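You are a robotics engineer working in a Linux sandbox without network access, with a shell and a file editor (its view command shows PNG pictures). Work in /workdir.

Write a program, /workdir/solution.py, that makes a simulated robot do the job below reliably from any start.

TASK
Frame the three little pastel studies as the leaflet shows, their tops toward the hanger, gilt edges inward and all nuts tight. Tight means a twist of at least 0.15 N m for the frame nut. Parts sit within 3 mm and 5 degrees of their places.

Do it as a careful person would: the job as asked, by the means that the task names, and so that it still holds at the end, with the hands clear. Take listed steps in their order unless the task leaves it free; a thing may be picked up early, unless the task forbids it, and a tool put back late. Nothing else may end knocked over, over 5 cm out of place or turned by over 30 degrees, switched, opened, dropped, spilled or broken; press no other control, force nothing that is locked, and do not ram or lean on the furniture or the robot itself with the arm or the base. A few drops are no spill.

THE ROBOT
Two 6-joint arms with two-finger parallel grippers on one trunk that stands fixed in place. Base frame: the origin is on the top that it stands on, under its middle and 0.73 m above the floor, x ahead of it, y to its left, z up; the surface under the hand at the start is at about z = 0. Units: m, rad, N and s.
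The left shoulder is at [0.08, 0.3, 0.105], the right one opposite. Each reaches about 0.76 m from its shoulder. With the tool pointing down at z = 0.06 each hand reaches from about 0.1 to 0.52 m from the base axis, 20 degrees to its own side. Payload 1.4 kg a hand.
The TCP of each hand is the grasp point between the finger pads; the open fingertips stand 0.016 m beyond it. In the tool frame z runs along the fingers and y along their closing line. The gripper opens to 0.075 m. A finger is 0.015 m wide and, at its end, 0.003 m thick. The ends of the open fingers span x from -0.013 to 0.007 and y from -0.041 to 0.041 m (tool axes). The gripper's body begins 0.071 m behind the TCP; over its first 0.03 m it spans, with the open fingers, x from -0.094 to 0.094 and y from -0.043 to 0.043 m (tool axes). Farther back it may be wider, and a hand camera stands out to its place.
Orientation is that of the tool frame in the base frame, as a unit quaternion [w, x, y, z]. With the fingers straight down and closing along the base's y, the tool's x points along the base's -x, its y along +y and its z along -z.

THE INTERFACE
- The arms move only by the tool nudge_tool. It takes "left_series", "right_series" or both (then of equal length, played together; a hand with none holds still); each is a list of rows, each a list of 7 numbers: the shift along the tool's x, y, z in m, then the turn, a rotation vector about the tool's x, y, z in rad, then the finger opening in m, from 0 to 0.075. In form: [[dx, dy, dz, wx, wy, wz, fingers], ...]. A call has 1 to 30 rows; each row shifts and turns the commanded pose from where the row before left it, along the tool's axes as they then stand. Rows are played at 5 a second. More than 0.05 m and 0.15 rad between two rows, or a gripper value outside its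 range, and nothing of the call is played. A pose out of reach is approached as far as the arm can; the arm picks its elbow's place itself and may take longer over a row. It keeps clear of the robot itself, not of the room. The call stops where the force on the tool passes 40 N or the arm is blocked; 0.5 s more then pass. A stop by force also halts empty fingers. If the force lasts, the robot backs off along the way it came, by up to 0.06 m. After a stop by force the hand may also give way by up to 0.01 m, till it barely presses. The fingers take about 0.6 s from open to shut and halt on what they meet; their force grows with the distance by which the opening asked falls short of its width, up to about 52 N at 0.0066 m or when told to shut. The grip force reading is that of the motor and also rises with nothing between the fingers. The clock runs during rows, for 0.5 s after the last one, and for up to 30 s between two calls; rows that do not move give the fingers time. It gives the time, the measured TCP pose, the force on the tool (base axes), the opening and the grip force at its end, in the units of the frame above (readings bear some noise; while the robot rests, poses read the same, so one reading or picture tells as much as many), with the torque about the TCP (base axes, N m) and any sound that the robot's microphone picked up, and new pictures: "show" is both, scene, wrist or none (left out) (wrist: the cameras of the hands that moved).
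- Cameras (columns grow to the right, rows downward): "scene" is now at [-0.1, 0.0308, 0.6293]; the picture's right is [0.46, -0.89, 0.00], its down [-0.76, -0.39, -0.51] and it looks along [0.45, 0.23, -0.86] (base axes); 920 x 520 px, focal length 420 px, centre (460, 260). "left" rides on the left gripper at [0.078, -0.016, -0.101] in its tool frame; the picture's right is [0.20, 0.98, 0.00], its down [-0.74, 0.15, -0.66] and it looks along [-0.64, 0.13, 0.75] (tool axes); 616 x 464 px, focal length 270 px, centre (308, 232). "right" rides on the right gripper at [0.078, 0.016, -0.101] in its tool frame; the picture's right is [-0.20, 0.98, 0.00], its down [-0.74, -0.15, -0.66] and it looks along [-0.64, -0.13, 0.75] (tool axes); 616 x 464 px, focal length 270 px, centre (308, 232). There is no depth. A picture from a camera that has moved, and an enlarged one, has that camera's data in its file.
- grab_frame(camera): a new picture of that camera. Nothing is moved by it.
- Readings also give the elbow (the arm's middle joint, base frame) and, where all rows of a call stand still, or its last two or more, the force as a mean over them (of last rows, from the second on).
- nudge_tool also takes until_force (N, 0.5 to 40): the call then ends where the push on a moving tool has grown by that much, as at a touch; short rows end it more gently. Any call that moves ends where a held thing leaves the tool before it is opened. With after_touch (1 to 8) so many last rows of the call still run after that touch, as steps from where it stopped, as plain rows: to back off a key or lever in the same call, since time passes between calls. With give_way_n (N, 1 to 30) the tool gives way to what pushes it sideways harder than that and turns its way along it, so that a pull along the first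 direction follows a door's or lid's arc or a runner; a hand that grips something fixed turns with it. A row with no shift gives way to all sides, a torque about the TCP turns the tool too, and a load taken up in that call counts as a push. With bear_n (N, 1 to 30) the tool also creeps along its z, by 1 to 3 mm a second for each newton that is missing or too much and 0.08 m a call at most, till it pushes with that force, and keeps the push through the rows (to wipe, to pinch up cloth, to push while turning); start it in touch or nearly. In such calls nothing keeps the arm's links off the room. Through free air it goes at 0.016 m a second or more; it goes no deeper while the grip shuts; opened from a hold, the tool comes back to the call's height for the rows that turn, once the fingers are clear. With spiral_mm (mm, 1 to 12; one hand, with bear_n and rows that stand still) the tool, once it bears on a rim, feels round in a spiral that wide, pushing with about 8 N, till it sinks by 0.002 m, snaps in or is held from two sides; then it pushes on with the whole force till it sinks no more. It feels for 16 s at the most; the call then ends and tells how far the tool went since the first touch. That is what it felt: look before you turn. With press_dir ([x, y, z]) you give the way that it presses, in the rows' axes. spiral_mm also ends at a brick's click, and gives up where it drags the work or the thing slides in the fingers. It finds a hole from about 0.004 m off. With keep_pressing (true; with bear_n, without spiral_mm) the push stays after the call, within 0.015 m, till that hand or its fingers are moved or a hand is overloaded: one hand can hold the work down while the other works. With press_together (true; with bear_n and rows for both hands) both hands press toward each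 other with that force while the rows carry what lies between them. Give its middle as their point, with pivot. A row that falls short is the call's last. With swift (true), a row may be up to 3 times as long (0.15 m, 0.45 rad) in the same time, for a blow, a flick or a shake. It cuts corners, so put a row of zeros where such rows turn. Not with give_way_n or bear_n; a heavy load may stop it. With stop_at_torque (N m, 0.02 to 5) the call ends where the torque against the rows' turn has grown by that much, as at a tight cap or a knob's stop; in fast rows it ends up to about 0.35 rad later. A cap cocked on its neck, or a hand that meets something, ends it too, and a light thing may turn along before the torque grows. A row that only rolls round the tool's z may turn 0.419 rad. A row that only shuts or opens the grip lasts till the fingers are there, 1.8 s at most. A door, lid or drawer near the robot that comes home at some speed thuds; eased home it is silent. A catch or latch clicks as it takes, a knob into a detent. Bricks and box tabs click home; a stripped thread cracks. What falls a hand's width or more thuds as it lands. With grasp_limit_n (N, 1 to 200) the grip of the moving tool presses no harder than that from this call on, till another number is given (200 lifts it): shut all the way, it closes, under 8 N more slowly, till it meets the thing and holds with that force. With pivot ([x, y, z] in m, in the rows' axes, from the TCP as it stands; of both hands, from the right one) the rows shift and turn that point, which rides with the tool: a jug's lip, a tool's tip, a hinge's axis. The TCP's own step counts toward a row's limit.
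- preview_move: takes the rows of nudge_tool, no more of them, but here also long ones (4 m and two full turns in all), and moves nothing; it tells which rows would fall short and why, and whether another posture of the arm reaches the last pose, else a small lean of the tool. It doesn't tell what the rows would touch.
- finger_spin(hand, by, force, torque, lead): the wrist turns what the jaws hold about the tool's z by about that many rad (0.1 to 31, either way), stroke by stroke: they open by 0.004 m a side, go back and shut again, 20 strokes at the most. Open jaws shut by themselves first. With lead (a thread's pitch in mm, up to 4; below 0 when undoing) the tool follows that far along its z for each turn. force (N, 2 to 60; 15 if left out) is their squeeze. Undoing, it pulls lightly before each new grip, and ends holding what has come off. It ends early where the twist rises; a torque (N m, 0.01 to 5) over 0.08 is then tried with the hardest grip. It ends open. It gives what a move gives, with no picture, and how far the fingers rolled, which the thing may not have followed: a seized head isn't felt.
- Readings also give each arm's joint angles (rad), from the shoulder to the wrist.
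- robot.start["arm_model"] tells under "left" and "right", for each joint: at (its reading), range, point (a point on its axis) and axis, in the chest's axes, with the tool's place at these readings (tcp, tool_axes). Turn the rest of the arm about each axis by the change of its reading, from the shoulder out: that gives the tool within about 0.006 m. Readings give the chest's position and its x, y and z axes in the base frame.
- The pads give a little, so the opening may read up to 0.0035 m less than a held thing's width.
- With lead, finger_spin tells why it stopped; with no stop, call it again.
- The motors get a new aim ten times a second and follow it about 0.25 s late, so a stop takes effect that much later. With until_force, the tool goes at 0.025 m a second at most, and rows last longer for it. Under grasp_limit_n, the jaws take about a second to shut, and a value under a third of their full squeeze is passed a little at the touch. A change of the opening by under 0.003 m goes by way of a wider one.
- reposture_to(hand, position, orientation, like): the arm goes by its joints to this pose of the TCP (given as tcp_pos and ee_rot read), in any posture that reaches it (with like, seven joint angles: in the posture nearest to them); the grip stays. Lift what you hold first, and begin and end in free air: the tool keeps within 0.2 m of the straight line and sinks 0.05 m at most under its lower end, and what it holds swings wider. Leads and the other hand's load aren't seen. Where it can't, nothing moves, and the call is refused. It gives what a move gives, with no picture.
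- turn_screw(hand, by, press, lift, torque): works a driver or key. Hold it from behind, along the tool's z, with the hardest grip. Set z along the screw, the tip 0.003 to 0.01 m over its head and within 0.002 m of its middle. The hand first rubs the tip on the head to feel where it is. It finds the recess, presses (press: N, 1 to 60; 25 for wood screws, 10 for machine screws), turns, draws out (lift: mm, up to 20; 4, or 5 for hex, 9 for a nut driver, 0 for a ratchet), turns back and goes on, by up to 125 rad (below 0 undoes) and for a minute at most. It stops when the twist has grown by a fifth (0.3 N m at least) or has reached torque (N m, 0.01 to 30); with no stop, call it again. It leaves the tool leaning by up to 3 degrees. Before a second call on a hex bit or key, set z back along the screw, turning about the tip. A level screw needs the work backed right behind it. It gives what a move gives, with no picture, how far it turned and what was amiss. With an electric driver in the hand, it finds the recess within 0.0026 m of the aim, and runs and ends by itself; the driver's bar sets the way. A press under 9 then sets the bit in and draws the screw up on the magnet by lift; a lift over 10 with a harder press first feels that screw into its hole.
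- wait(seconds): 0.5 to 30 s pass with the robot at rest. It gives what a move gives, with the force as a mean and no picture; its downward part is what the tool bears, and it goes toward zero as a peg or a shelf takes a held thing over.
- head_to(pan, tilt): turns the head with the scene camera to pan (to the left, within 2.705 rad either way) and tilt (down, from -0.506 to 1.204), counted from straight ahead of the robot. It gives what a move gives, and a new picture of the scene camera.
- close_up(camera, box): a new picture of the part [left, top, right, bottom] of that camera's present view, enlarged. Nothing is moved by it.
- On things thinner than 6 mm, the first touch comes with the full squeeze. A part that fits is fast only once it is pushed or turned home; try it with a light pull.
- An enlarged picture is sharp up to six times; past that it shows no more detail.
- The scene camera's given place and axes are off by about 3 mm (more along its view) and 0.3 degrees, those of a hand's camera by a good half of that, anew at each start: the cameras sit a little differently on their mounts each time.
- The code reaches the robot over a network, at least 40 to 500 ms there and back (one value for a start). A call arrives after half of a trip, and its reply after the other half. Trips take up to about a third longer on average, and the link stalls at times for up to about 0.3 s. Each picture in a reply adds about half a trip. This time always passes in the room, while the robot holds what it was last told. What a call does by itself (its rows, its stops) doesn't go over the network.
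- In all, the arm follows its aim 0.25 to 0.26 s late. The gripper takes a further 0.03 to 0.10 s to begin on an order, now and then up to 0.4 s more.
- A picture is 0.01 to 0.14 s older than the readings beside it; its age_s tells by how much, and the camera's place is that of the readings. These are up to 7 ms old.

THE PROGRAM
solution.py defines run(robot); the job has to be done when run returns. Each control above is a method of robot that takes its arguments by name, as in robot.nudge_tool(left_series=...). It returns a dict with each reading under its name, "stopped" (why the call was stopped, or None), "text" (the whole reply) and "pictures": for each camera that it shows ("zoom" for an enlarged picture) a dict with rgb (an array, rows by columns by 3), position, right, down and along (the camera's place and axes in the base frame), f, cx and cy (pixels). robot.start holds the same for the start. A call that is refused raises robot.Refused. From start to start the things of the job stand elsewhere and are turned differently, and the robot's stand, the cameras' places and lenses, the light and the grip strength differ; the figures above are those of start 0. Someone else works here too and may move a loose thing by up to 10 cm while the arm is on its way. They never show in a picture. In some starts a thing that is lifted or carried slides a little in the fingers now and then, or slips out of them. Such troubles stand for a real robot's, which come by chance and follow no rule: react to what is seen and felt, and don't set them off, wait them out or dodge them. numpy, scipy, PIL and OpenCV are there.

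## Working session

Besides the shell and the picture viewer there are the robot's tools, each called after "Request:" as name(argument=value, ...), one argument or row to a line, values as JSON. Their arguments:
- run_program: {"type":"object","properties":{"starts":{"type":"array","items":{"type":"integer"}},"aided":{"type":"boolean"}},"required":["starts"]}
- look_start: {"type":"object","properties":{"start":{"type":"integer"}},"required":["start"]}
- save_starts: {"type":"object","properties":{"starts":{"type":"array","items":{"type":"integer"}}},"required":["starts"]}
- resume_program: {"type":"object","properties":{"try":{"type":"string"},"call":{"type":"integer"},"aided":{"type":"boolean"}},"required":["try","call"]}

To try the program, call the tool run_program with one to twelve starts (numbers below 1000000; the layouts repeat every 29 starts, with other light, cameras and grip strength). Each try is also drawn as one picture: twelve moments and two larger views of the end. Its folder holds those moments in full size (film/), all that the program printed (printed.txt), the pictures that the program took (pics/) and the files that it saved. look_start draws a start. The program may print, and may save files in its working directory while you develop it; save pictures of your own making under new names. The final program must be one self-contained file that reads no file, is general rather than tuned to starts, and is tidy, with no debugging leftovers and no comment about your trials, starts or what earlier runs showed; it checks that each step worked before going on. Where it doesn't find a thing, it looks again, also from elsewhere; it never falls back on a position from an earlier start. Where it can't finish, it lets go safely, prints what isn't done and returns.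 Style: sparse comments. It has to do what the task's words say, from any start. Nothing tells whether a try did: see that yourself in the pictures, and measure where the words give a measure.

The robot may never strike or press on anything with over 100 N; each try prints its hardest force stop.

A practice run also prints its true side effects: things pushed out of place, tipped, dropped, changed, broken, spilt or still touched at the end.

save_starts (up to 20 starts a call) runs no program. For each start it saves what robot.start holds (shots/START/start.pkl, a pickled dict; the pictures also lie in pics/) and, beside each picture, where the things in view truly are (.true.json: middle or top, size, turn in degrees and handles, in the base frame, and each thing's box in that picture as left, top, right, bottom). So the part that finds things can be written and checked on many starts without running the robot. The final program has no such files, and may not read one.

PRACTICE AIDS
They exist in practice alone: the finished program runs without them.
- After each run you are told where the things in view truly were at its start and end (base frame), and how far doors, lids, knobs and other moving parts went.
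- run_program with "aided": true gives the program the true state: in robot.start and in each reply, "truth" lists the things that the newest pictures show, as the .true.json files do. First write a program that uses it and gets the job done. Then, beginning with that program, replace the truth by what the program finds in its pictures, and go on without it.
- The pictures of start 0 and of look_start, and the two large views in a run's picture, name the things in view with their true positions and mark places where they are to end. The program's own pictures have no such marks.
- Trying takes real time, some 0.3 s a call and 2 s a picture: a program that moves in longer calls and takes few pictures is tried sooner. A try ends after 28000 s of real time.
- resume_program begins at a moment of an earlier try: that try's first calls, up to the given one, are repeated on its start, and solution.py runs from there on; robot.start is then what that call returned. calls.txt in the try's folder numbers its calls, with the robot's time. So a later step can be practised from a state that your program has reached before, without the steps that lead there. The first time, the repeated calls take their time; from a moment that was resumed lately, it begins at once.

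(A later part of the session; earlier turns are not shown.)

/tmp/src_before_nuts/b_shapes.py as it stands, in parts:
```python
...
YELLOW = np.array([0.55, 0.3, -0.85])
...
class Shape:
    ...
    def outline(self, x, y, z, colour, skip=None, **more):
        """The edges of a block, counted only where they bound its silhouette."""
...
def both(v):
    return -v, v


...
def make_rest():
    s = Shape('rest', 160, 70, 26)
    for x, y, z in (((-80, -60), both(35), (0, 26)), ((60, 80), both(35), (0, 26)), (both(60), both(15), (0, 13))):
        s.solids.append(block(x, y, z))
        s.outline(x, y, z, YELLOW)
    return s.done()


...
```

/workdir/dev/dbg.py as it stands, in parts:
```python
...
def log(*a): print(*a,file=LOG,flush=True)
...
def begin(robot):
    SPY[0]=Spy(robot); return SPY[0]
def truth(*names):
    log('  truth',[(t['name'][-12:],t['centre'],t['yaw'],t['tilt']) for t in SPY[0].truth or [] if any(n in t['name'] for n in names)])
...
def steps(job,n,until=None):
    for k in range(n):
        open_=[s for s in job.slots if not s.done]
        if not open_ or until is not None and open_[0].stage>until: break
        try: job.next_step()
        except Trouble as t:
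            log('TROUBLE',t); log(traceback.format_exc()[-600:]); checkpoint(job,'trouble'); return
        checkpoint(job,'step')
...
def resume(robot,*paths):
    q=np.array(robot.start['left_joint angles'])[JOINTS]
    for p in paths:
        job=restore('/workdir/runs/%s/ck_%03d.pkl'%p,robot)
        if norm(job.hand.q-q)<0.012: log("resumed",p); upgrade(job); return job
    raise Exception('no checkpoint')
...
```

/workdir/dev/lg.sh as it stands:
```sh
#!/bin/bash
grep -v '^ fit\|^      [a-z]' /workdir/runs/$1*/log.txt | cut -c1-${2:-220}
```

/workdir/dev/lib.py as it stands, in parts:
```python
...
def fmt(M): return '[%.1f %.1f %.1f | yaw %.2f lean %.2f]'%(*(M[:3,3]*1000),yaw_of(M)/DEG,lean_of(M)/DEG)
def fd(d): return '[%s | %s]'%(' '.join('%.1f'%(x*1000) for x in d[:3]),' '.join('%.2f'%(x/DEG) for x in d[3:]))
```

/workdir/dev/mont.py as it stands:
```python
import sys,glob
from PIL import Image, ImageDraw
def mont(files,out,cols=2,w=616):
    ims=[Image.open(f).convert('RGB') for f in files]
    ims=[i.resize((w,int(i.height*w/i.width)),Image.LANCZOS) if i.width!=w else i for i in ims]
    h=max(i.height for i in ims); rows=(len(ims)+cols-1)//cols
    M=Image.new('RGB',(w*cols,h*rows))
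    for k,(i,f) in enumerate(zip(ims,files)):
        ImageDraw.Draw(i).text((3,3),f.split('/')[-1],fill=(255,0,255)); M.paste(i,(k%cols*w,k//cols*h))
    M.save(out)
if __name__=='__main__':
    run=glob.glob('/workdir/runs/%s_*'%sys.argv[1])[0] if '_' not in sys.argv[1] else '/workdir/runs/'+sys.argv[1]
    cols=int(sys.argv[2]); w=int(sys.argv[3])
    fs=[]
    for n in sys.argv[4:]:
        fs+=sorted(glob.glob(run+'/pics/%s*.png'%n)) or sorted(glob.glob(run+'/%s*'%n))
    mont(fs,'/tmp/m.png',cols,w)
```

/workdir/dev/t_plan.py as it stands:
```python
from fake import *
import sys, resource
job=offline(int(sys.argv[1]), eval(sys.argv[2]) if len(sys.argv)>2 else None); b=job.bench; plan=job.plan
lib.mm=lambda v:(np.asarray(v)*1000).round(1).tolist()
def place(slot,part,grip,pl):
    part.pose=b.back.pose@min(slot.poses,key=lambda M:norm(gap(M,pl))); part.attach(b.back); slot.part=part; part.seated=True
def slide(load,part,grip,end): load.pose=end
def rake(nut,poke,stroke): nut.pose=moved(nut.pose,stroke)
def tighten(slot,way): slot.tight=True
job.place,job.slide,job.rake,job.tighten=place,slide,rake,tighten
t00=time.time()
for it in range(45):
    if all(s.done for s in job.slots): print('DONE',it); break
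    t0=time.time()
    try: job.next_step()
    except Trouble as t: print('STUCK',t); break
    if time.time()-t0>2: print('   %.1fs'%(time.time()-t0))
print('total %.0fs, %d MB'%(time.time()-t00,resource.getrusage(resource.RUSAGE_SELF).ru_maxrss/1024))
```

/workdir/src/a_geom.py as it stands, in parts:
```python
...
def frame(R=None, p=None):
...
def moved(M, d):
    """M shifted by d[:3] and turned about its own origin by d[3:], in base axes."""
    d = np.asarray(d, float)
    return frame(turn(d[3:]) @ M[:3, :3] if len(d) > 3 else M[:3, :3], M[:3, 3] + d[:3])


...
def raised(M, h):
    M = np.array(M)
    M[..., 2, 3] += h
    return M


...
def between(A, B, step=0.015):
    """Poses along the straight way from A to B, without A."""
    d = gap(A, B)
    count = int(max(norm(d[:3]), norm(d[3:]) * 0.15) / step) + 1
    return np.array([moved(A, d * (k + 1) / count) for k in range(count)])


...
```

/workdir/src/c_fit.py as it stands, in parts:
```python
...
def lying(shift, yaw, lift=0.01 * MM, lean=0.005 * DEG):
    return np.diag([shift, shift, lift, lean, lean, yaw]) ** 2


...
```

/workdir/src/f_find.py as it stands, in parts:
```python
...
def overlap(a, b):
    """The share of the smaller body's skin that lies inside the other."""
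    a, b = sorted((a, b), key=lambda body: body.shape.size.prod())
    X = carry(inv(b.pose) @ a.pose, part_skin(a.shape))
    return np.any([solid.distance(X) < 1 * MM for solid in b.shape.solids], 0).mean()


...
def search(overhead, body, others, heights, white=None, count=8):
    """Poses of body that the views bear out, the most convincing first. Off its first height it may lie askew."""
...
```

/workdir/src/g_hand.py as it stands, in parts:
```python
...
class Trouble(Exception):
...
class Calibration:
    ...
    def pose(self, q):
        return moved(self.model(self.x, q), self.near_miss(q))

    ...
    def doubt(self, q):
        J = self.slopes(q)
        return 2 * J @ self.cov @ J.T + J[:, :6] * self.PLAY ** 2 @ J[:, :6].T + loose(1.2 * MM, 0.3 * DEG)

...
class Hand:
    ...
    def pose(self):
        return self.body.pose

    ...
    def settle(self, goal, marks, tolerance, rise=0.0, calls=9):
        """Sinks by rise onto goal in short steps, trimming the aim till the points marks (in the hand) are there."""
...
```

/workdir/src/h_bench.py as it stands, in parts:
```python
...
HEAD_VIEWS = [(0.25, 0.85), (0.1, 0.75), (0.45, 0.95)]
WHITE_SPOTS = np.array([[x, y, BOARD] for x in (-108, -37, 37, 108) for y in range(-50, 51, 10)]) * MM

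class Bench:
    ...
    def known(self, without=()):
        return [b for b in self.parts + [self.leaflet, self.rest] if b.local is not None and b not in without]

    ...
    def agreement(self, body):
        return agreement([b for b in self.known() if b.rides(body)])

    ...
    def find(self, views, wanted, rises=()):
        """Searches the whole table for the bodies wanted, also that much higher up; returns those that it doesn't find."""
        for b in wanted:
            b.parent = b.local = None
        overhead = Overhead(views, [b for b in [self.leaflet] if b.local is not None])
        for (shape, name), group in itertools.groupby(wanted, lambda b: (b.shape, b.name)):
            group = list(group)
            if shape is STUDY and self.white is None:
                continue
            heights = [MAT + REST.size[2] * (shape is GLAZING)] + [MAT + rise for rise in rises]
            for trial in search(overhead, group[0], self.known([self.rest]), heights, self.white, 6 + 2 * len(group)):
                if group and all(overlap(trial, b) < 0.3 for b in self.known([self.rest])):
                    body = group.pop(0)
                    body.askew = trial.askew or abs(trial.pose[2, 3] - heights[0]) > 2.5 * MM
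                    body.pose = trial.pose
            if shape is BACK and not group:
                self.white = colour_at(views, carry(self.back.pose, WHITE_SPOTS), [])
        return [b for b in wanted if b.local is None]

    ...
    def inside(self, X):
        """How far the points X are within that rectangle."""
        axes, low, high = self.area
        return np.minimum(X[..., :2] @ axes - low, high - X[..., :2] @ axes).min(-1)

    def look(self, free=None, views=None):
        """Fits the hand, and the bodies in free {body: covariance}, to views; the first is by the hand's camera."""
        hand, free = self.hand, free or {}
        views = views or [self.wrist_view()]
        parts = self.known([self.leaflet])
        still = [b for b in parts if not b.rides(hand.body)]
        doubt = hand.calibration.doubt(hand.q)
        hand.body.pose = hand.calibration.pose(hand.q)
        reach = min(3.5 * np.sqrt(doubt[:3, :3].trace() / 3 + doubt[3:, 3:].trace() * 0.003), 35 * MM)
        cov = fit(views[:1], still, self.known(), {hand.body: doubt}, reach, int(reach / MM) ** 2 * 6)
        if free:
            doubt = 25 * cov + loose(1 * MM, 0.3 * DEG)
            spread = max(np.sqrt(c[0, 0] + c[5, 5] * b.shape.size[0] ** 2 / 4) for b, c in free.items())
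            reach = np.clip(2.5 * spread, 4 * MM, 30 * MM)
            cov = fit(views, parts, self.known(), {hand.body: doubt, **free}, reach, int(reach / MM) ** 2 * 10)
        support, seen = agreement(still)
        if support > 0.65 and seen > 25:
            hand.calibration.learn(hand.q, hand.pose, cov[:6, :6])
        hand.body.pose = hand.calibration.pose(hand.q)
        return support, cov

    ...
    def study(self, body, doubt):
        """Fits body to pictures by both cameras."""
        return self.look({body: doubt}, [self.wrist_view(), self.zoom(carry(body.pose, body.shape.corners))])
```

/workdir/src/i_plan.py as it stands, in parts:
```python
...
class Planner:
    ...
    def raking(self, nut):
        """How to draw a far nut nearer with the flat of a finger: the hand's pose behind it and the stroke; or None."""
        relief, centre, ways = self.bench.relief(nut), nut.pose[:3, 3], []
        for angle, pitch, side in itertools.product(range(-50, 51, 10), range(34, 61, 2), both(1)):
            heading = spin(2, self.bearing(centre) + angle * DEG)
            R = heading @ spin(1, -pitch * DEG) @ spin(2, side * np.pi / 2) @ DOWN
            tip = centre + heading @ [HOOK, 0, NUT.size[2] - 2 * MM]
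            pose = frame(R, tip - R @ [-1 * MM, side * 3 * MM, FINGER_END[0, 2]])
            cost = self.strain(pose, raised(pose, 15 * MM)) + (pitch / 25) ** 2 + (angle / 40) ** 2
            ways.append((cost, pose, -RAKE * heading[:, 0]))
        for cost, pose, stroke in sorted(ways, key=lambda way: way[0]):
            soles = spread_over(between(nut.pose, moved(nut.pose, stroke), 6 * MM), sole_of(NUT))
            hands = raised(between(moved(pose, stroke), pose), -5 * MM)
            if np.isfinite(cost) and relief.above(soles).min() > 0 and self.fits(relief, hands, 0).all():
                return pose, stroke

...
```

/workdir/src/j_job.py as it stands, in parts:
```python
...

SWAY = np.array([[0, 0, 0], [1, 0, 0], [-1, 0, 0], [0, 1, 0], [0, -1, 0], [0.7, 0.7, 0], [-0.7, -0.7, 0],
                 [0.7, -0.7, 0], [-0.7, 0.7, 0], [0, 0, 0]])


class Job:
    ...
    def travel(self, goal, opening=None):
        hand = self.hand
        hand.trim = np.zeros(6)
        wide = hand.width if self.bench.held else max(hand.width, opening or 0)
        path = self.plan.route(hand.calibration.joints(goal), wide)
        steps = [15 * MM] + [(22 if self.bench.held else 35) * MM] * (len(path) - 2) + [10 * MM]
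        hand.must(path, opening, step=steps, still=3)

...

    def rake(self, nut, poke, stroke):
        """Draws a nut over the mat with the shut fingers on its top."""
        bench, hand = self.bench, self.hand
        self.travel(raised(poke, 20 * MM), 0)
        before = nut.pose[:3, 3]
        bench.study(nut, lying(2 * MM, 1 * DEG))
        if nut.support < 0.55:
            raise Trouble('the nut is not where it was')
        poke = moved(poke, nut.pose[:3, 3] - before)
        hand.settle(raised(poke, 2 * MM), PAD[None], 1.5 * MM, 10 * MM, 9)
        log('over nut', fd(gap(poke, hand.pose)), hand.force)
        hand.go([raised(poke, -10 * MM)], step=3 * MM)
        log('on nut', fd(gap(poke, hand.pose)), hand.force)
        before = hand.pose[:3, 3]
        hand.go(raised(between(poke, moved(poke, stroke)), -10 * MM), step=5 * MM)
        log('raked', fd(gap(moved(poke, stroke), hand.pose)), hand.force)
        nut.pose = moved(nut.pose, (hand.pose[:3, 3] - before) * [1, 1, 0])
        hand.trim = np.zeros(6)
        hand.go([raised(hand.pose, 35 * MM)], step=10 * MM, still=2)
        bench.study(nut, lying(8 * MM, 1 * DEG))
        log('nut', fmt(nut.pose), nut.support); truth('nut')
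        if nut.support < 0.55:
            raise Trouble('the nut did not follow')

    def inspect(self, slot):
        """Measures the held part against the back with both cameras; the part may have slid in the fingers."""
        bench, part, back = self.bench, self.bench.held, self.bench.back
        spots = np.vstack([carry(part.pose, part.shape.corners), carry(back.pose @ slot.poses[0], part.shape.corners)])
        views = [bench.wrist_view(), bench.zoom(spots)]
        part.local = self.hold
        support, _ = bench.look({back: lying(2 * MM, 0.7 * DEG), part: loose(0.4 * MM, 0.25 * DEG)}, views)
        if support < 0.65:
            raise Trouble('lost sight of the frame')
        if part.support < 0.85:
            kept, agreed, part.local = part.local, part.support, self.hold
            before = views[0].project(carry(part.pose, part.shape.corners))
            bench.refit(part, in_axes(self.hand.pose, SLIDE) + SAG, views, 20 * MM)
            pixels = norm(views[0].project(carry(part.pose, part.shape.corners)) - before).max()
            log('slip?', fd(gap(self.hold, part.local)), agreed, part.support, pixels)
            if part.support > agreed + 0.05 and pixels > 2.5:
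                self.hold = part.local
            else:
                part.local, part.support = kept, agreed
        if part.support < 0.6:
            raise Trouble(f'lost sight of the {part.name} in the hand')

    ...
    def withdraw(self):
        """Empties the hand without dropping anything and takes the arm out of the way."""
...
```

View /tmp/m.png

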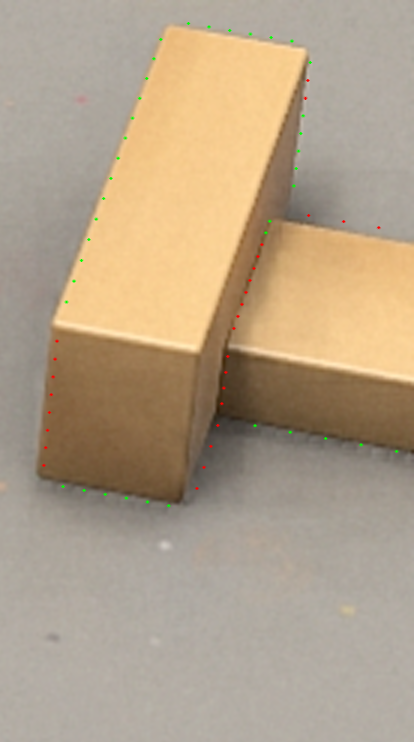

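```bash
cd /workdir; python3 - <<'E'
s=open('src/b_shapes.py').read()
s=s.replace("(both(60), both(15), (0, 13))):","(both(60), both(15), (0, 12))):")
s=s.replace("        s.outline(x, y, z, YELLOW)\n","        s.outline(x, y, z, YELLOW, skip=lambda x, y, z: abs(x) == 60 and z < 20, weight=0.6)\n")
open('src/b_shapes.py','w').write(s)

s=open('src/j_job.py').read()
sway='''SWAY = np.array([[0, 0, 0], [1, 0, 0], [-1, 0, 0], [0, 1, 0], [0, -1, 0], [0.7, 0.7, 0], [-0.7, -0.7, 0],
                 [0.7, -0.7, 0], [-0.7, 0.7, 0], [0, 0, 0]])
'''
s=s.replace("\n"+sway,"")
a=s.index("    def rake("); b=s.index("    def inspect(")
s=s[:a]+'''    def rake(self, nut, hook, stroke):
        """Draws a nut over the mat with the shut fingers laid over its far edge."""
        bench, hand = self.bench, self.hand
        self.travel(raised(hook, 20 * MM), 0)
        offset = hook[:3, 3] - nut.pose[:3, 3]
        for rise in (10 * MM, 0):
            bench.study(nut, lying(2 * MM, 1 * DEG))
            if nut.support < 0.55:
                raise Trouble('the nut is not where it was')
            hook = frame(hook[:3, :3], nut.pose[:3, 3] + offset)
            hand.settle(raised(hook, 5 * MM), PAD[None], 2 * MM, rise, 7)
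        log('over nut', fd(gap(hook, hand.pose)), hand.force)
        hand.go([raised(hook, -9 * MM)], step=3 * MM)
        log('on nut', fd(gap(hook, hand.pose)), hand.force)
        before = hand.pose[:3, 3]
        hand.go(raised(between(hook, moved(hook, stroke)), -9 * MM), step=4 * MM)
        log('raked', fd(gap(moved(hook, stroke), hand.pose)), hand.force)
        nut.pose = moved(nut.pose, (hand.pose[:3, 3] - before) * [1, 1, 0])
        hand.trim = np.zeros(6)
        hand.go([raised(hand.pose, 35 * MM)], step=6 * MM, still=2)
        bench.study(nut, lying(6 * MM, 1 * DEG))
        log('nut', fmt(nut.pose), nut.support); truth('nut')
        if nut.support < 0.55:
            raise Trouble('the nut did not follow')

'''+s[b:]
open('src/j_job.py','w').write(s)

s=open('src/h_bench.py').read()
s=s.replace("WHITE_SPOTS =",sway+"WHITE_SPOTS =")
s=s.replace('''        hand.body.pose = hand.calibration.pose(hand.q)
        reach = min(3.5 * np.sqrt(doubt[:3, :3].trace() / 3 + doubt[3:, 3:].trace() * 0.003), 35 * MM)
        cov = fit(views[:1], still, self.known(), {hand.body: doubt}, reach, int(reach / MM) ** 2 * 6)
''','''        reach = min(3.5 * np.sqrt(doubt[:3, :3].trace() / 3 + doubt[3:, 3:].trace() * 0.003), 35 * MM)
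        for way in SWAY:  # a lone nut is found only from nearby
            hand.body.pose = hand.calibration.pose(hand.q)
            hand.body.pose = moved(hand.pose, views[0].pose[:3, :3] @ way * 9 * MM)
            cov = fit(views[:1], still, self.known(), {hand.body: doubt}, reach, int(reach / MM) ** 2 * 6)
            support, seen = agreement(still)
            if support > 0.75 or seen > 70:
                break
''')
s=s.replace('''            for trial in search(overhead, group[0], self.known([self.rest]), heights, self.white, 6 + 2 * len(group)):
                if group and all(overlap(trial, b) < 0.3 for b in self.known([self.rest])):
''','''            for trial in search(overhead, group[0], self.known([self.rest]), heights, self.white, 6 + 2 * len(group)):
                foreign = self.area is not None and self.inside(trial.pose[:3, 3]) < -0.1
                if group and not foreign and all(overlap(trial, b) < 0.3 for b in self.known([self.rest])):
''')
open('src/h_bench.py','w').write(s)
E
cat > solution.py <<'E'
import sys; sys.path.insert(0,'/workdir/dev')
from dbg import *
def run(robot):
    robot=begin(robot)
    job=resume(robot,('036_start6',554))
    steps(job,20)
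    job.withdraw()
E
cd dev; python3 t_plan.py 6 | tail -22
```

```text
PLAN place short spacer 2.536553962311581 [-44.2 0.0 20.9 | yaw 0.00 lean 155.00] [125.0 0.0 12.0 | yaw 90.00 lean 0.00]
PLAN shift [511.7 159.4 9.0 | yaw -75.29 lean 0.00] [514.1 158.9 9.0 | yaw -134.43 lean 0.00] long spacer [0.0 -68.0 12.0 | yaw 180.00 lean 0.00] [-73.3 0.0 20.8 | yaw 180.00 lean 170.00]
PLAN place glazing 1.4011757024098779 [0.2 -75.6 6.0 | yaw -19.08 lean 124.39] [0.0 0.2 34.7 | yaw 0.00 lean 4.00]
PLAN place long moulding 0.8399720650747053 [15.9 0.0 20.2 | yaw 0.00 lean 165.00] [0.0 -68.0 33.0 | yaw 0.00 lean 0.00]
PLAN place long moulding 2.8810216641825117 [-18.3 0.0 19.2 | yaw 180.00 lean 150.00] [0.0 68.0 33.0 | yaw 180.00 lean 0.00]
PLAN place short moulding 0.16000000000000003 [-1.7 0.0 20.8 | yaw 0.00 lean 170.00] [125.0 0.0 33.0 | yaw 90.00 lean 0.00]
PLAN shift [514.1 158.9 9.0 | yaw -134.43 lean 0.00] [314.7 158.9 9.0 | yaw -139.53 lean 0.00] long moulding [0.0 -68.0 33.0 | yaw 0.00 lean 0.00] [62.1 -0.0 20.5 | yaw 180.00 lean 175.00]
PLAN place short moulding 0.19939204295403937 [14.2 -0.0 20.5 | yaw 180.00 lean 175.00] [-125.0 0.0 33.0 | yaw -90.00 lean 0.00]
PLAN place nut 0.0 [0.0 0.0 21.5 | yaw 0.00 lean 180.00] [-125.0 -68.0 47.0 | yaw 120.00 lean 0.00]
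PLAN tighten [-125.0 -68.0 47.0 | yaw 0.00 lean 0.00] 25
PLAN place nut 0.04000000000000001 [0.4 -0.8 21.7 | yaw -60.00 lean 175.00] [125.0 -68.0 47.0 | yaw -120.00 lean 0.00]
PLAN tighten [125.0 -68.0 47.0 | yaw 0.00 lean 0.00] 25
PLAN fetch nut [706.0 202.0 9.0 | yaw 178.00 lean 0.00] [575.6 283.4 9.0 | yaw 178.00 lean 0.00] [6.8 -1.8 20.8 | yaw 165.00 lean 135.00]
PLAN place nut 0.6400000000000001 [3.3 -0.9 22.5 | yaw 165.00 lean 160.00] [-125.0 68.0 47.0 | yaw -80.00 lean 0.00]
PLAN tighten [-125.0 68.0 47.0 | yaw 0.00 lean 0.00] 13
PLAN rake [766.0 200.0 9.0 | yaw 178.00 lean 0.00] [775.0 198.1 32.6 | yaw 71.95 lean 122.00] [-38.0, 12.4, -0.0]
PLAN rake [728.0 212.4 9.0 | yaw 178.00 lean 0.00] [739.1 209.9 34.6 | yaw 72.54 lean 132.00] [-38.2, 12.0, -0.0]
PLAN fetch nut [689.8 224.4 9.0 | yaw 178.00 lean 0.00] [514.6 273.5 9.0 | yaw 178.00 lean 0.00] [6.1 -3.5 20.8 | yaw 150.00 lean 135.00]
PLAN place nut 0.04000000000000001 [0.2 -0.8 21.7 | yaw -75.00 lean 175.00] [125.0 68.0 47.0 | yaw -100.00 lean 0.00]
PLAN tighten [125.0 68.0 47.0 | yaw 0.00 lean 0.00] 14
DONE 29
total 9s, 248 MB
```

```bash
cd /workdir; sed -i 's/range(34, 61, 2), both(1)/range(46, 61, 2), both(1)/' src/i_plan.py
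```

```text
(no output)
```

Request:
resume_program(
  try="036_start6",
  call=554,
  aided=true,
)

```text
start 6: the program ran to its end; ended at 1342 s after 311 calls; force stops 0; side effects: none; picture: runs/045_start6/film.png
truly, at the start (base frame, m): frame back middle [0.519, 0.138, 0.039], turned 178.0 degrees; little hill study middle [0.412, 0.295, 0.017], turned 178.0 degrees; little birch study middle [0.568, 0.289, 0.017], turned 178.0 degrees; little pear study middle [0.49, 0.292, 0.017], turned 178.0 degrees; long spacer middle [0.755, 0.298, 0.018], turned 178.0 degrees; short spacer middle [0.224, 0.08, 0.018], turned -92.0 degrees; long moulding middle [0.339, 0.141, 0.016], turned -92.0 degrees; short moulding middle [0.231, 0.25, 0.016], turned -92.0 degrees; long spacer middle [0.753, 0.25, 0.018], turned 178.0 degrees; short spacer middle [0.169, 0.082, 0.018], turned -92.0 degrees; long moulding middle [0.283, 0.143, 0.016], turned -92.0 degrees; short moulding middle [0.176, 0.252, 0.016], turned -92.0 degrees; glazing sheet middle [0.765, 0.025, 0.036], turned -92.0 degrees; frame nut middle [0.766, 0.2, 0.016], turned 178.0 degrees; frame nut middle [0.706, 0.202, 0.016], turned 178.0 degrees; frame nut middle [0.345, 0.316, 0.016], turned 178.0 degrees
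truly, at the end (base frame, m): frame back middle [0.395, 0.168, 0.039], turned -125.0 degrees; little hill study middle [0.428, 0.235, 0.026], turned -124.0 degrees; little birch study middle [0.386, 0.174, 0.026], turned -125.0 degrees; little pear study middle [0.343, 0.115, 0.026], turned -125.0 degrees; long spacer middle [0.441, 0.136, 0.03], turned -125.0 degrees; short spacer middle [0.457, 0.278, 0.03], turned -35.0 degrees; long moulding middle [0.442, 0.136, 0.049], turned 55.0 degrees; short moulding middle [0.315, 0.072, 0.049], turned -35.0 degrees; long spacer middle [0.329, 0.214, 0.03], turned -125.0 degrees; short spacer middle [0.314, 0.071, 0.03], turned -35.0 degrees; long moulding middle [0.329, 0.213, 0.049], turned -124.0 degrees; short moulding middle [0.456, 0.278, 0.049], turned 145.0 degrees; glazing sheet middle [0.386, 0.175, 0.04], turned -125.0 degrees; frame nut middle [0.766, 0.2, 0.016], turned 178.0 degrees; frame nut middle [0.71, 0.198, 0.016], turned -176.0 degrees; frame nut middle [0.4, 0.316, 0.063], turned 128.0 degrees
```

```bash
cd /workdir; dev/lg.sh 045 200 | grep -v truth | head -150
```

```text
resumed ('036_start6', 554)
PLAN place nut 0.0 [0.0 0.0 21.5 | yaw 0.00 lean 180.00] [-125.0 68.0 47.0 | yaw -160.00 lean 0.00]
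around nut [-0.2 0.0 -0.4 | -0.23 0.02 0.05]
grip nut 0.0224 [0.2 0.2 -0.8 | -0.30 -0.21 0.05]
lined up [[-1.2, 0.7, 2.3]]
lined up [[-0.6, 1.0, 2.8]]
   read [[0.0, 0.4, 4.3]]
   seen [[-0.3, 0.3, 4.9]]
lined up [[0.2, 0.0, 1.0]]
   read [[0.5, 0.2, 3.4]]
   seen [[0.5, 0.1, 4.4]]
slip? [-1.7 -0.3 -2.0 | -0.03 0.81 0.00] 0.1440623448324158 0.966325963768629 5.8082014481663125
lined up [[-1.9, -1.6, 1.4]]
lined up [[-0.7, -1.5, 1.2]]
   read [[-0.1, -0.6, 2.9]]
   seen [[0.1, -1.1, 3.8]]
lined up [[-1.0, 1.3, 0.8]]
   read [[1.5, 1.0, -5.9]]
slip? [-1.2 -0.2 -2.3 | -0.01 -0.41 0.00] 0.8089464517717069 0.9489079929243208 4.581709438614259
   seen [[1.5, 1.8, -5.1]]
SEATED? nut [[-1.3, 0.8, 1.1]] 0.99 28
CHECKPOINT 631 step t=0 pics 28
PLAN tighten [-125.0 68.0 47.0 | yaw 0.00 lean 0.00] 25
stroke 0 24 None [0.   0.03 0.12] [-3.6  3.1  0.2] [-0.3 -1.6 2.1 | -1.21 0.17 0.32] [383.5 179.1 9.0 | yaw 57.29 lean 0.00]
stroke 1 24 None [0.3  0.22 0.11] [ 3.5 -4.3  2.8] [-0.2 -1.6 2.0 | -1.21 0.16 0.03] [383.5 179.1 9.0 | yaw 57.29 lean 0.00]
stroke 2 24 None [0.35 0.42 0.11] [ 4.7 -6.   4.8] [-0.2 -1.5 2.5 | -1.34 0.15 0.09] [383.5 179.1 9.0 | yaw 57.29 lean 0.00]
stroke 3 24 None [-0.03  0.16  0.11] [-0.8  1.   0.1] [-0.4 -0.8 2.5 | -1.06 0.25 0.32] [383.5 179.1 9.0 | yaw 57.29 lean 0.00]
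stroke 4 24 None [ 0.27  0.23 -0.03] [ 3.  -5.3  6.3] [-0.5 -1.9 2.7 | -1.41 0.05 0.09] [383.4 179.6 9.0 | yaw 57.41 lean 0.00]
stroke 5 24 None [ 0.07  0.07 -0.02] [ 2.1 -2.9 -0.1] [-0.8 -0.4 1.7 | -0.87 0.59 0.21] [383.4 179.6 9.0 | yaw 57.41 lean 0.00]
stroke 6 24 None [0.29 0.23 0.1 ] [ 3.2 -5.8  5.3] [-0.0 -0.3 0.9 | -0.83 0.42 0.04] [383.4 179.6 9.0 | yaw 57.41 lean 0.00]
stroke 7 24 None [0.11 0.27 0.04] [ 1.3 -2.1  3.6] [-0.4 -1.5 2.0 | -1.45 0.21 0.32] [383.4 179.6 9.0 | yaw 57.41 lean 0.00]
stroke 8 24 None [0.16 0.39 0.07] [ 3.  -2.8  2.5] [-0.3 -1.3 1.4 | -0.86 0.26 0.10] [383.3 179.2 9.0 | yaw 57.43 lean 0.00]
stroke 9 24 None [0.32 0.62 0.05] [ 5.5 -5.6  6.2] [-1.3 -2.3 2.7 | -1.40 0.04 -0.08] [383.3 179.2 9.0 | yaw 57.43 lean 0.00]
stroke 10 24 None [-0.09  0.13  0.12] [ 1.9 -2.5 -0.1] [-1.3 -1.7 2.3 | -1.16 0.41 0.32] [383.3 179.2 9.0 | yaw 57.43 lean 0.00]
stroke 11 24 None [0.5  0.31 0.13] [ 2.8 -7.4  4.9] [-0.5 -1.7 1.8 | -1.34 0.57 0.32] [383.3 179.2 9.0 | yaw 57.43 lean 0.00]
stroke 12 24 None [-0.02  0.18  0.09] [-0.3  1.5 -0.1] [-0.4 -0.3 1.5 | -0.91 0.44 0.44] [382.9 179.0 9.0 | yaw 57.40 lean 0.01]
   #705 nudge_tool stopped= stopped in row 10 (left hand): the torque grew by the amount asked; the commanded pose is now the measured one stopped in row 10 (left hand): the torque grew by the amount 
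stroke 13 9 stopped in row 10 (left hand): the torque grew by the amount asked; the commanded pose is now the measured one [ 0.07  0.06 -0.12] [ 1.7 -0.2  0.4] [-1.9 0.7 2.2 | -1.00 0.23 -0.28] [382.9
   #709 nudge_tool stopped= stopped in row 3 (left hand): the torque grew by the amount asked; the commanded pose is now the measured one stopped in row 3 (left hand): the torque grew by the amount as
stroke 14 0 stopped in row 3 (left hand): the torque grew by the amount asked; the commanded pose is now the measured one [-0.03 -0.08 -0.06] [-0.1  0.6  0.1] [-0.9 0.5 0.8 | 0.30 0.10 -0.15] [382.9 1
SEATED? nut [[0.1, 0.3, -0.1]] 0.88 52
TIGHT True 6.241666666666667
CHECKPOINT 713 step t=0 pics 38
PLAN place nut 0.36 [-1.3 2.2 21.7 | yaw 120.00 lean 165.00] [125.0 68.0 47.0 | yaw -60.00 lean 0.00]
around nut [0.7 -0.1 1.5 | 0.04 -0.20 -0.16]
grip nut 0.0209 [1.2 0.0 1.3 | 0.12 -0.36 -0.16]
lined up [[-0.5, -0.1, -0.5]]
   read [[-0.2, -0.4, -7.1]]
   seen [[-0.4, -0.1, -6.7]]
SEATED? nut [[-0.2, 0.1, 4.8]] 1.00 40
CHECKPOINT 739 step t=0 pics 50
PLAN tighten [125.0 68.0 47.0 | yaw 0.00 lean 0.00] 25
stroke 0 24 None [-0.22  0.29  0.05] [2.3 1.4 3.6] [-2.1 3.8 4.7 | 0.72 0.34 0.71] [383.2 178.4 9.0 | yaw 57.10 lean 0.01]
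stroke 1 24 None [-0.24  0.37  0.06] [2.2 1.7 2.8] [-1.6 3.8 5.3 | 0.83 0.33 0.31] [383.2 178.4 9.0 | yaw 57.10 lean 0.01]
stroke 2 24 None [-0.32  0.45  0.13] [1.7 2.2 3.4] [-1.7 3.4 4.1 | 0.11 -0.13 0.48] [383.2 178.4 9.0 | yaw 57.10 lean 0.01]
stroke 3 24 None [-0.19  0.17  0.06] [-5.1  2.   1.4] [-1.3 3.5 4.5 | 0.29 0.14 0.37] [383.2 178.4 9.0 | yaw 57.10 lean 0.01]
stroke 4 24 None [-0.07  0.34  0.06] [5.  0.2 3.9] [-1.0 3.0 4.0 | 0.13 0.15 0.60] [383.9 178.6 9.0 | yaw 56.81 lean 0.01]
stroke 5 24 None [-0.1   0.16  0.12] [-3.8 -1.   1.5] [-0.5 3.1 2.3 | 0.26 0.32 0.60] [383.9 178.6 9.0 | yaw 56.81 lean 0.01]
stroke 6 24 None [-0.29  0.15  0.03] [3.1 2.  2.7] [0.1 2.6 3.0 | 0.65 0.11 0.94] [383.9 178.6 9.0 | yaw 56.81 lean 0.01]
stroke 7 24 None [ 0.12 -0.05  0.06] [-0.5  0.4  1. ] [0.2 1.6 2.3 | -0.17 0.00 0.49] [383.9 178.6 9.0 | yaw 56.81 lean 0.01]
stroke 8 24 None [-0.22  0.29  0.06] [1.5 1.6 2.2] [-0.6 2.3 3.1 | 0.12 0.21 0.72] [384.8 178.9 9.0 | yaw 56.42 lean 0.01]
stroke 9 24 None [0.13 0.07 0.16] [-5.1 -0.4  0.9] [-0.9 2.3 2.6 | -0.04 0.16 0.43] [384.8 178.9 9.0 | yaw 56.42 lean 0.01]
stroke 10 24 None [-0.18  0.65  0.12] [5.9 1.1 3.8] [-0.2 2.3 3.0 | 0.29 -0.09 0.26] [384.8 178.9 9.0 | yaw 56.42 lean 0.01]
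stroke 11 24 None [-0.37  0.1   0.1 ] [-4.2  2.8  0.6] [-0.1 2.9 3.0 | 0.23 0.03 0.89] [384.8 178.9 9.0 | yaw 56.42 lean 0.01]
stroke 12 24 None [-0.06 -0.22  0.07] [0.8 2.1 3.4] [-1.0 2.0 3.6 | -0.13 0.29 1.06] [385.9 179.3 9.0 | yaw 56.00 lean 0.01]
   #811 nudge_tool stopped= stopped in row 9 (left hand): the torque grew by the amount asked; the commanded pose is now the measured one stopped in row 9 (left hand): the torque grew by the amount as
stroke 13 8 stopped in row 9 (left hand): the torque grew by the amount asked; the commanded pose is now the measured one [-0.11 -0.06 -0.03] [2.2 0.1 1. ] [-0.8 -0.8 2.6 | -0.30 0.21 -1.47] [385.9 17
   #815 nudge_tool stopped= stopped in row 4 (left hand): the torque grew by the amount asked; the commanded pose is now the measured one stopped in row 4 (left hand): the torque grew by the amount as
stroke 14 0 stopped in row 4 (left hand): the torque grew by the amount asked; the commanded pose is now the measured one [ 0.02 -0.07 -0.02] [ 0.5 -0.3  0. ] [0.2 -0.2 -0.1 | 0.22 -0.12 -3.43] [385.9
SEATED? nut [[0.3, -0.0, -0.5]] 0.85 38
TIGHT True 6.222222222222223
CHECKPOINT 819 step t=0 pics 60
PLAN place nut 2.943549199750476 [-6.2 1.7 21.4 | yaw -15.00 lean 140.00] [-125.0 -68.0 47.0 | yaw -140.00 lean 0.00]
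around nut [-0.1 0.4 -2.1 | -0.09 0.24 0.16]
grip nut 0.0209 [-0.3 -1.0 -2.4 | -0.04 0.00 -0.05]
slip? [-0.3 -0.1 -0.3 | -0.01 0.34 0.01] 0.8471468330689732 0.8492920648391658 1.13103917196252
slip? [-0.4 -0.1 0.0 | 0.00 0.42 -0.00] 0.6931830412519756 0.6958064030379609 0.8614396133627847
lined up [[1.0, 0.8, -1.6]]
   read [[-0.0, -0.6, -6.2]]
slip? [-0.1 -0.1 0.2 | 0.00 0.57 -0.00] 0.5993153020638962 0.6016449368804236 0.42133367629291474
TROUBLE lost sight of the nut in the hand
^^
  File "/workdir/src/j_job.py", line 310, in place
    (self.seat_study if part.shape is STUDY else self.thread)(slot, place)
    ~~~~~~~~~~~~~~~~~~~~~~~~~~~~~~~~~~~~~~~~~~~~~~~~~~~~~~~~~^^^^^^^^^^^^^
  File "/workdir/src/j_job.py", line 238, in thread
    self.engage(slot, place, slot.entry)
    ~~~~~~~~~~~^^^^^^^^^^^^^^^^^^^^^^^^^
  File "/workdir/src/j_job.py", line 217, in engage
    self.inspect(slot)
    ~~~~~~~~~~~~^^^^^^
  File "/workdir/src/j_job.py", line 164, in inspect
    raise Trouble(f'lost sight of the {part.name} in the hand')
lib.Trouble: lost sight of the nut in the hand

CHECKPOINT 849 trouble t=0 pics 70
```

```bash
cd /workdir; sed -n 1,75p runs/045_start6/log.txt | grep -v truth | cut -c1-190; ls runs/045_start6/*.jpg | xargs -n1 basename | tr '\n' ' '
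```

```text
resumed ('036_start6', 554)
PLAN place nut 0.0 [0.0 0.0 21.5 | yaw 0.00 lean 180.00] [-125.0 68.0 47.0 | yaw -160.00 lean 0.00]
 fit#557 look reach 21 bbac:0.77/36 lspa:0.00/17 lmou:0.97/95 smou:0.69/93 sspa:0.00/8 nnut:0.96/28
      hand moved [1.8 -0.4 1.2 | 0.07 -0.49 -0.00] sd [0.3 0.2 0.4 | 0.10 0.16 0.09] [294.3 323.1 63.5 | yaw -18.94 lean 179.16]
 fit#557 look reach 5 bbac:0.83/69 lspa:0.00/17 lmou:0.98/168 smou:0.69/93 sspa:0.00/8 hhil:0.73/19 bbir:0.97/13 nnut:0.97/46
      hand moved [-0.2 -0.0 0.1 | 0.02 -0.04 0.05] sd [0.4 0.3 0.4 | 0.10 0.17 0.12] [294.1 323.1 63.6 | yaw -13.75 lean 179.14]
      nut moved [-0.1 -0.0 0.0 | -0.00 0.00 0.00] sd [0.2 0.2 0.0 | 0.00 0.00 1.00] [290.4 323.3 9.0 | yaw -0.00 lean 0.00]
around nut [-0.2 0.0 -0.4 | -0.23 0.02 0.05]
grip nut 0.0224 [0.2 0.2 -0.8 | -0.30 -0.21 0.05]
 fit#563 look reach 22 bbac:0.97/28 lspa:0.00/21 lmou:0.99/61 smou:0.68/78 sspa:0.25/9 nnut:1.00/23
      hand moved [1.1 0.2 -1.4 | -0.21 0.06 0.05] sd [0.4 0.3 0.6 | 0.14 0.21 0.12] [291.7 323.7 28.3 | yaw -103.25 lean 179.46]
 fit#563 look reach 4 bbac:0.96/55 lspa:0.00/21 lmou:1.00/116 smou:0.68/78 sspa:0.26/9 hhil:0.67/15 bbir:0.97/13 nnut:1.00/23
      hand moved [1.4 -1.2 -0.8 | -0.11 0.24 -0.36] sd [1.1 0.9 0.7 | 0.17 0.26 0.29] [293.1 322.5 27.5 | yaw -152.47 lean 179.36]
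      nut moved [0.9 -0.9 -0.0 | -0.00 0.00 -0.00] sd [0.9 0.8 0.2 | 0.10 0.10 1.00] [291.3 322.4 9.0 | yaw -0.00 lean 0.00]
 fit#567 look reach 21 bbac:0.53/13 lmou:0.79/64 lmou:0.94/28 smou:0.81/153 ppea:0.82/38
      hand moved [-1.2 -1.2 -0.9 | 0.44 0.41 0.04] sd [0.3 0.3 0.5 | 0.25 0.25 0.12] [256.9 109.5 97.9 | yaw 97.16 lean 178.79]
 fit#567 look reach 6 bbac:0.34/13 lmou:0.75/64 lmou:1.00/29 smou:0.74/156 ppea:0.81/38 nnut:0.95/25
      hand moved [2.2 2.5 3.1 | -1.57 2.02 -0.41] sd [1.0 1.2 0.6 | 0.30 0.35 0.42] [259.1 112.0 101.0 | yaw -174.69 lean 176.72]
      back moved [-0.4 -0.4 -0.0 | 0.00 -0.00 0.04] sd [1.1 1.1 0.0 | 0.00 0.00 0.41] [382.9 179.1 9.0 | yaw 57.07 lean 0.00]
      nut moved [-0.1 0.1 -0.1 | 0.01 -0.01 -0.00] sd [0.3 0.2 0.3 | 0.25 0.25 0.25] [258.5 113.4 82.4 | yaw -103.15 lean 2.82]
 fit#574 look reach 21 bbac:0.38/13 lmou:0.73/64 lmou:1.00/27 smou:0.76/148 ppea:0.75/38
      hand moved [-0.4 0.3 0.9 | -0.13 0.17 -0.17] sd [0.3 0.3 0.5 | 0.26 0.26 0.13] [256.4 109.9 92.4 | yaw 149.73 lean 179.10]
 fit#574 look reach 6 bbac:0.33/12 lmou:0.72/64 lmou:1.00/27 smou:0.75/148 ppea:0.77/38 nnut:0.95/25
      hand moved [0.3 0.2 0.5 | -0.11 0.27 -0.06] sd [1.0 1.2 0.7 | 0.30 0.35 0.44] [256.7 110.1 92.9 | yaw 160.43 lean 178.82]
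      back moved [-0.0 -0.0 -0.0 | 0.00 -0.00 0.00] sd [1.1 1.1 0.0 | 0.00 0.00 0.43] [382.9 179.1 9.0 | yaw 57.08 lean 0.00]
      nut moved [-0.1 0.1 -0.1 | 0.01 -0.01 -0.00] sd [0.2 0.2 0.3 | 0.25 0.25 0.25] [256.7 111.8 74.3 | yaw -103.27 lean 0.68]
lined up [[-1.2, 0.7, 2.3]]
 fit#581 look reach 21 bbac:0.36/12 lmou:0.70/64 lmou:1.00/28 smou:0.75/150 ppea:0.73/38
      hand moved [-0.7 -0.4 0.7 | 0.08 0.20 -0.32] sd [0.3 0.3 0.5 | 0.25 0.26 0.13] [256.9 110.1 93.1 | yaw 103.43 lean 179.53]
 fit#581 look reach 6 bbac:0.34/12 lmou:0.69/64 lmou:1.00/28 smou:0.75/149 ppea:0.73/38 nnut:0.95/25
      hand moved [0.2 0.1 0.3 | 0.02 0.15 -0.06] sd [1.0 1.2 0.7 | 0.29 0.36 0.44] [257.0 110.2 93.4 | yaw 110.38 lean 179.38]
      back moved [-0.0 0.0 -0.0 | 0.00 -0.00 0.01] sd [1.1 1.1 0.0 | 0.00 0.00 0.43] [382.9 179.1 9.0 | yaw 57.09 lean 0.00]
      nut moved [-0.1 0.1 -0.1 | 0.00 -0.01 0.00] sd [0.2 0.2 0.3 | 0.25 0.25 0.25] [257.2 112.0 74.8 | yaw -103.23 lean 0.04]
lined up [[-0.6, 1.0, 2.8]]
   read [[0.0, 0.4, 4.3]]
 fit#589 look reach 21 bbac:0.36/13 lmou:0.70/64 lmou:1.00/30 smou:0.76/151 ppea:0.74/39
      hand moved [-0.1 0.1 1.3 | 0.13 -0.32 -0.03] sd [0.3 0.3 0.5 | 0.25 0.26 0.13] [257.4 109.9 93.2 | yaw 81.47 lean 179.61]
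 fit#589 look reach 6 bbac:0.37/12 lmou:0.73/64 lmou:1.00/29 smou:0.77/149 ppea:0.77/38 nnut:0.98/25
      hand moved [-0.4 -0.4 -0.7 | 0.18 -0.41 0.09] sd [1.0 1.2 0.7 | 0.29 0.36 0.43] [257.0 109.5 92.5 | yaw 142.53 lean 179.26]
      back moved [0.0 0.0 0.0 | -0.00 0.00 0.01] sd [1.1 1.1 0.0 | 0.00 0.00 0.42] [382.9 179.1 9.0 | yaw 57.10 lean 0.00]
      nut moved [-0.1 0.1 -0.1 | -0.00 -0.01 0.00] sd [0.2 0.2 0.3 | 0.25 0.25 0.25] [257.6 111.3 73.9 | yaw -102.63 lean 1.36]
   seen [[-0.3, 0.3, 4.9]]
 fit#596 look reach 21 bbac:0.21/10 lmou:0.73/64 lmou:1.00/29 smou:0.77/148 ppea:0.77/38
      hand moved [0.9 1.0 -1.9 | -0.03 0.05 0.17] sd [0.3 0.3 0.5 | 0.25 0.26 0.13] [257.9 109.7 92.5 | yaw -143.17 lean 179.49]
 fit#596 look reach 6 bbac:0.30/11 lmou:0.72/64 lmou:1.00/29 smou:0.76/150 ppea:0.77/38 nnut:0.99/23
      hand moved [0.2 0.2 0.3 | -0.16 0.19 -0.02] sd [1.0 1.2 0.7 | 0.28 0.35 0.44] [258.1 109.9 92.8 | yaw -140.15 lean 179.24]
      back moved [-0.0 -0.0 0.0 | 0.00 -0.00 -0.02] sd [1.1 1.1 0.0 | 0.00 0.00 0.42] [382.9 179.1 9.0 | yaw 57.08 lean 0.00]
      nut moved [-1.3 -0.7 1.0 | 0.05 -0.09 0.00] sd [0.2 0.2 0.3 | 0.25 0.25 0.25] [258.1 111.1 73.0 | yaw -102.88 lean 0.63]
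lined up [[0.2, 0.0, 1.0]]
   read [[0.5, 0.2, 3.4]]
 fit#599 look reach 21 bbac:0.32/10 lmou:0.72/64 lmou:1.00/31 smou:0.76/147 ppea:0.76/38
      hand moved [-0.0 -0.2 0.8 | -0.01 0.08 -0.03] sd [0.3 0.3 0.5 | 0.24 0.26 0.13] [258.3 109.9 92.9 | yaw -145.91 lean 179.18]
 fit#599 look reach 6 bbac:0.38/11 lmou:0.71/64 lmou:1.00/31 smou:0.75/149 ppea:0.77/38 nnut:1.00/23
      hand moved [0.1 0.1 0.2 | -0.00 0.10 -0.02] sd [1.0 1.2 0.7 | 0.27 0.36 0.43] [258.4 109.9 93.1 | yaw -152.54 lean 179.10]
      back moved [-0.0 0.0 0.0 | -0.00 -0.00 -0.01] sd [1.1 1.1 0.0 | 0.00 0.00 0.42] [382.9 179.1 9.0 | yaw 57.07 lean 0.00]
      nut moved [-1.3 -0.7 1.0 | 0.05 -0.09 0.00] sd [0.2 0.2 0.3 | 0.25 0.25 0.25] [258.4 111.2 73.4 | yaw -102.82 lean 0.64]
   seen [[0.5, 0.1, 4.4]]
 fit#606 look reach 21 bbac:0.34/11 lmou:0.71/63 lmou:1.00/27 smou:0.75/149 ppea:0.73/38
      hand moved [-0.7 -0.7 -0.8 | -0.16 0.15 0.06] sd [0.3 0.3 0.5 | 0.26 0.26 0.13] [256.4 108.5 93.3 | yaw 161.55 lean 179.10]
 fit#606 look reach 6 bbac:0.34/11 lmou:0.72/63 lmou:1.00/27 smou:0.76/149 ppea:0.73/38 nnut:0.14/24
      hand moved [-0.0 -0.0 -0.1 | -0.02 -0.03 0.02] sd [1.0 1.2 0.7 | 0.30 0.35 0.43] [256.3 108.5 93.2 | yaw 165.27 lean 179.14]
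      back moved [0.0 0.0 0.0 | 0.00 0.00 -0.00] sd [1.1 1.1 0.0 | 0.00 0.00 0.42] [382.9 179.1 9.0 | yaw 57.07 lean 0.00]
      nut moved [0.1 0.0 -0.1 | -0.01 0.01 -0.00] sd [0.4 0.3 0.4 | 0.25 0.25 0.25] [257.7 110.3 71.3 | yaw -102.94 lean 0.37]
 fit#606 refit reach 20 nnut:0.97/23
      nut moved [-1.5 -0.6 2.0 | 0.40 -0.70 -0.01] sd [0.8 0.7 1.3 | 1.24 1.98 0.30] [256.0 109.6 73.4 | yaw -102.95 lean 0.55]
slip? [-1.7 -0.3 -2.0 | -0.03 0.81 0.00] 0.1440623448324158 0.966325963768629 5.8082014481663125
lined up [[-1.9, -1.6, 1.4]]
 fit#613 look reach 21 bbac:0.37/13 lmou:0.73/64 lmou:1.00/27 smou:0.75/149 ppea:0.76/38
      hand moved [-0.5 -0.6 -0.1 | -0.10 0.04 -0.15] sd [0.3 0.3 0.5 | 0.26 0.26 0.13] [257.8 108.6 93.1 | yaw -175.79 lean 178.53]
 fit#613 look reach 6 bbac:0.37/13 lmou:0.73/64 lmou:1.00/27 smou:0.75/149 ppea:0.76/38 nnut:0.97/23
      hand moved [-0.1 -0.0 -0.1 | 0.00 -0.05 0.01] sd [1.0 1.2 0.6 | 0.30 0.35 0.43] [257.7 108.6 93.0 | yaw -174.64 lean 178.58]
      back moved [0.0 0.0 0.0 | -0.00 0.00 0.00] sd [1.1 1.1 0.0 | 0.00 0.00 0.42] [382.9 179.1 9.0 | yaw 57.07 lean 0.00]
      nut moved [-0.1 0.1 -0.0 | -0.01 -0.00 -0.00] sd [0.2 0.2 0.3 | 0.25 0.25 0.25] [257.2 109.6 73.2 | yaw -103.25 lean 0.25]
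f557_0.jpg f557_1.jpg f563_0.jpg f563_1.jpg f567_0.jpg f567_1.jpg f574_0.jpg f574_1.jpg f581_0.jpg f581_1.jpg f589_0.jpg f589_1.jpg f596_0.jpg f596_1.jpg f599_0.jpg f599_1.jpg f606_0.jpg f606_1.jpg f613_0.jpg f613_1.jpg f617_0.jpg f617_1.jpg f622_0.jpg f622_1.jpg f627_0.jpg f627_1.jpg f631_0.jpg f631_1.jpg f635_0.jpg f635_1.jpg f657_0.jpg f657_1.jpg f677_0.jpg f677_1.jpg f697_0.jpg f697_1.jpg f713_0.jpg f713_1.jpg f716_0.jpg f716_1.jpg f722_0.jpg f722_1.jpg f726_0.jpg f726_1.jpg f732_0.jpg f732_1.jpg f735_0.jpg f735_1.jpg f739_0.jpg f739_1.jpg f742_0.jpg f742_1.jpg f763_0.jpg f763_1.jpg f783_0.jpg f783_1.jpg f803_0.jpg f803_1.jpg f819_0.jpg f819_1.jpg f823_0.jpg f823_1.jpg f831_0.jpg f831_1.jpg f836_0.jpg f836_1.jpg f841_0.jpg f841_1.jpg f849_0.jpg f849_1.jpg 
```

```bash
cd /workdir; python3 dev/mont.py 045 2 860 f589_0 f589_1 f849_0 f849_1
```

```text
(no output)
```

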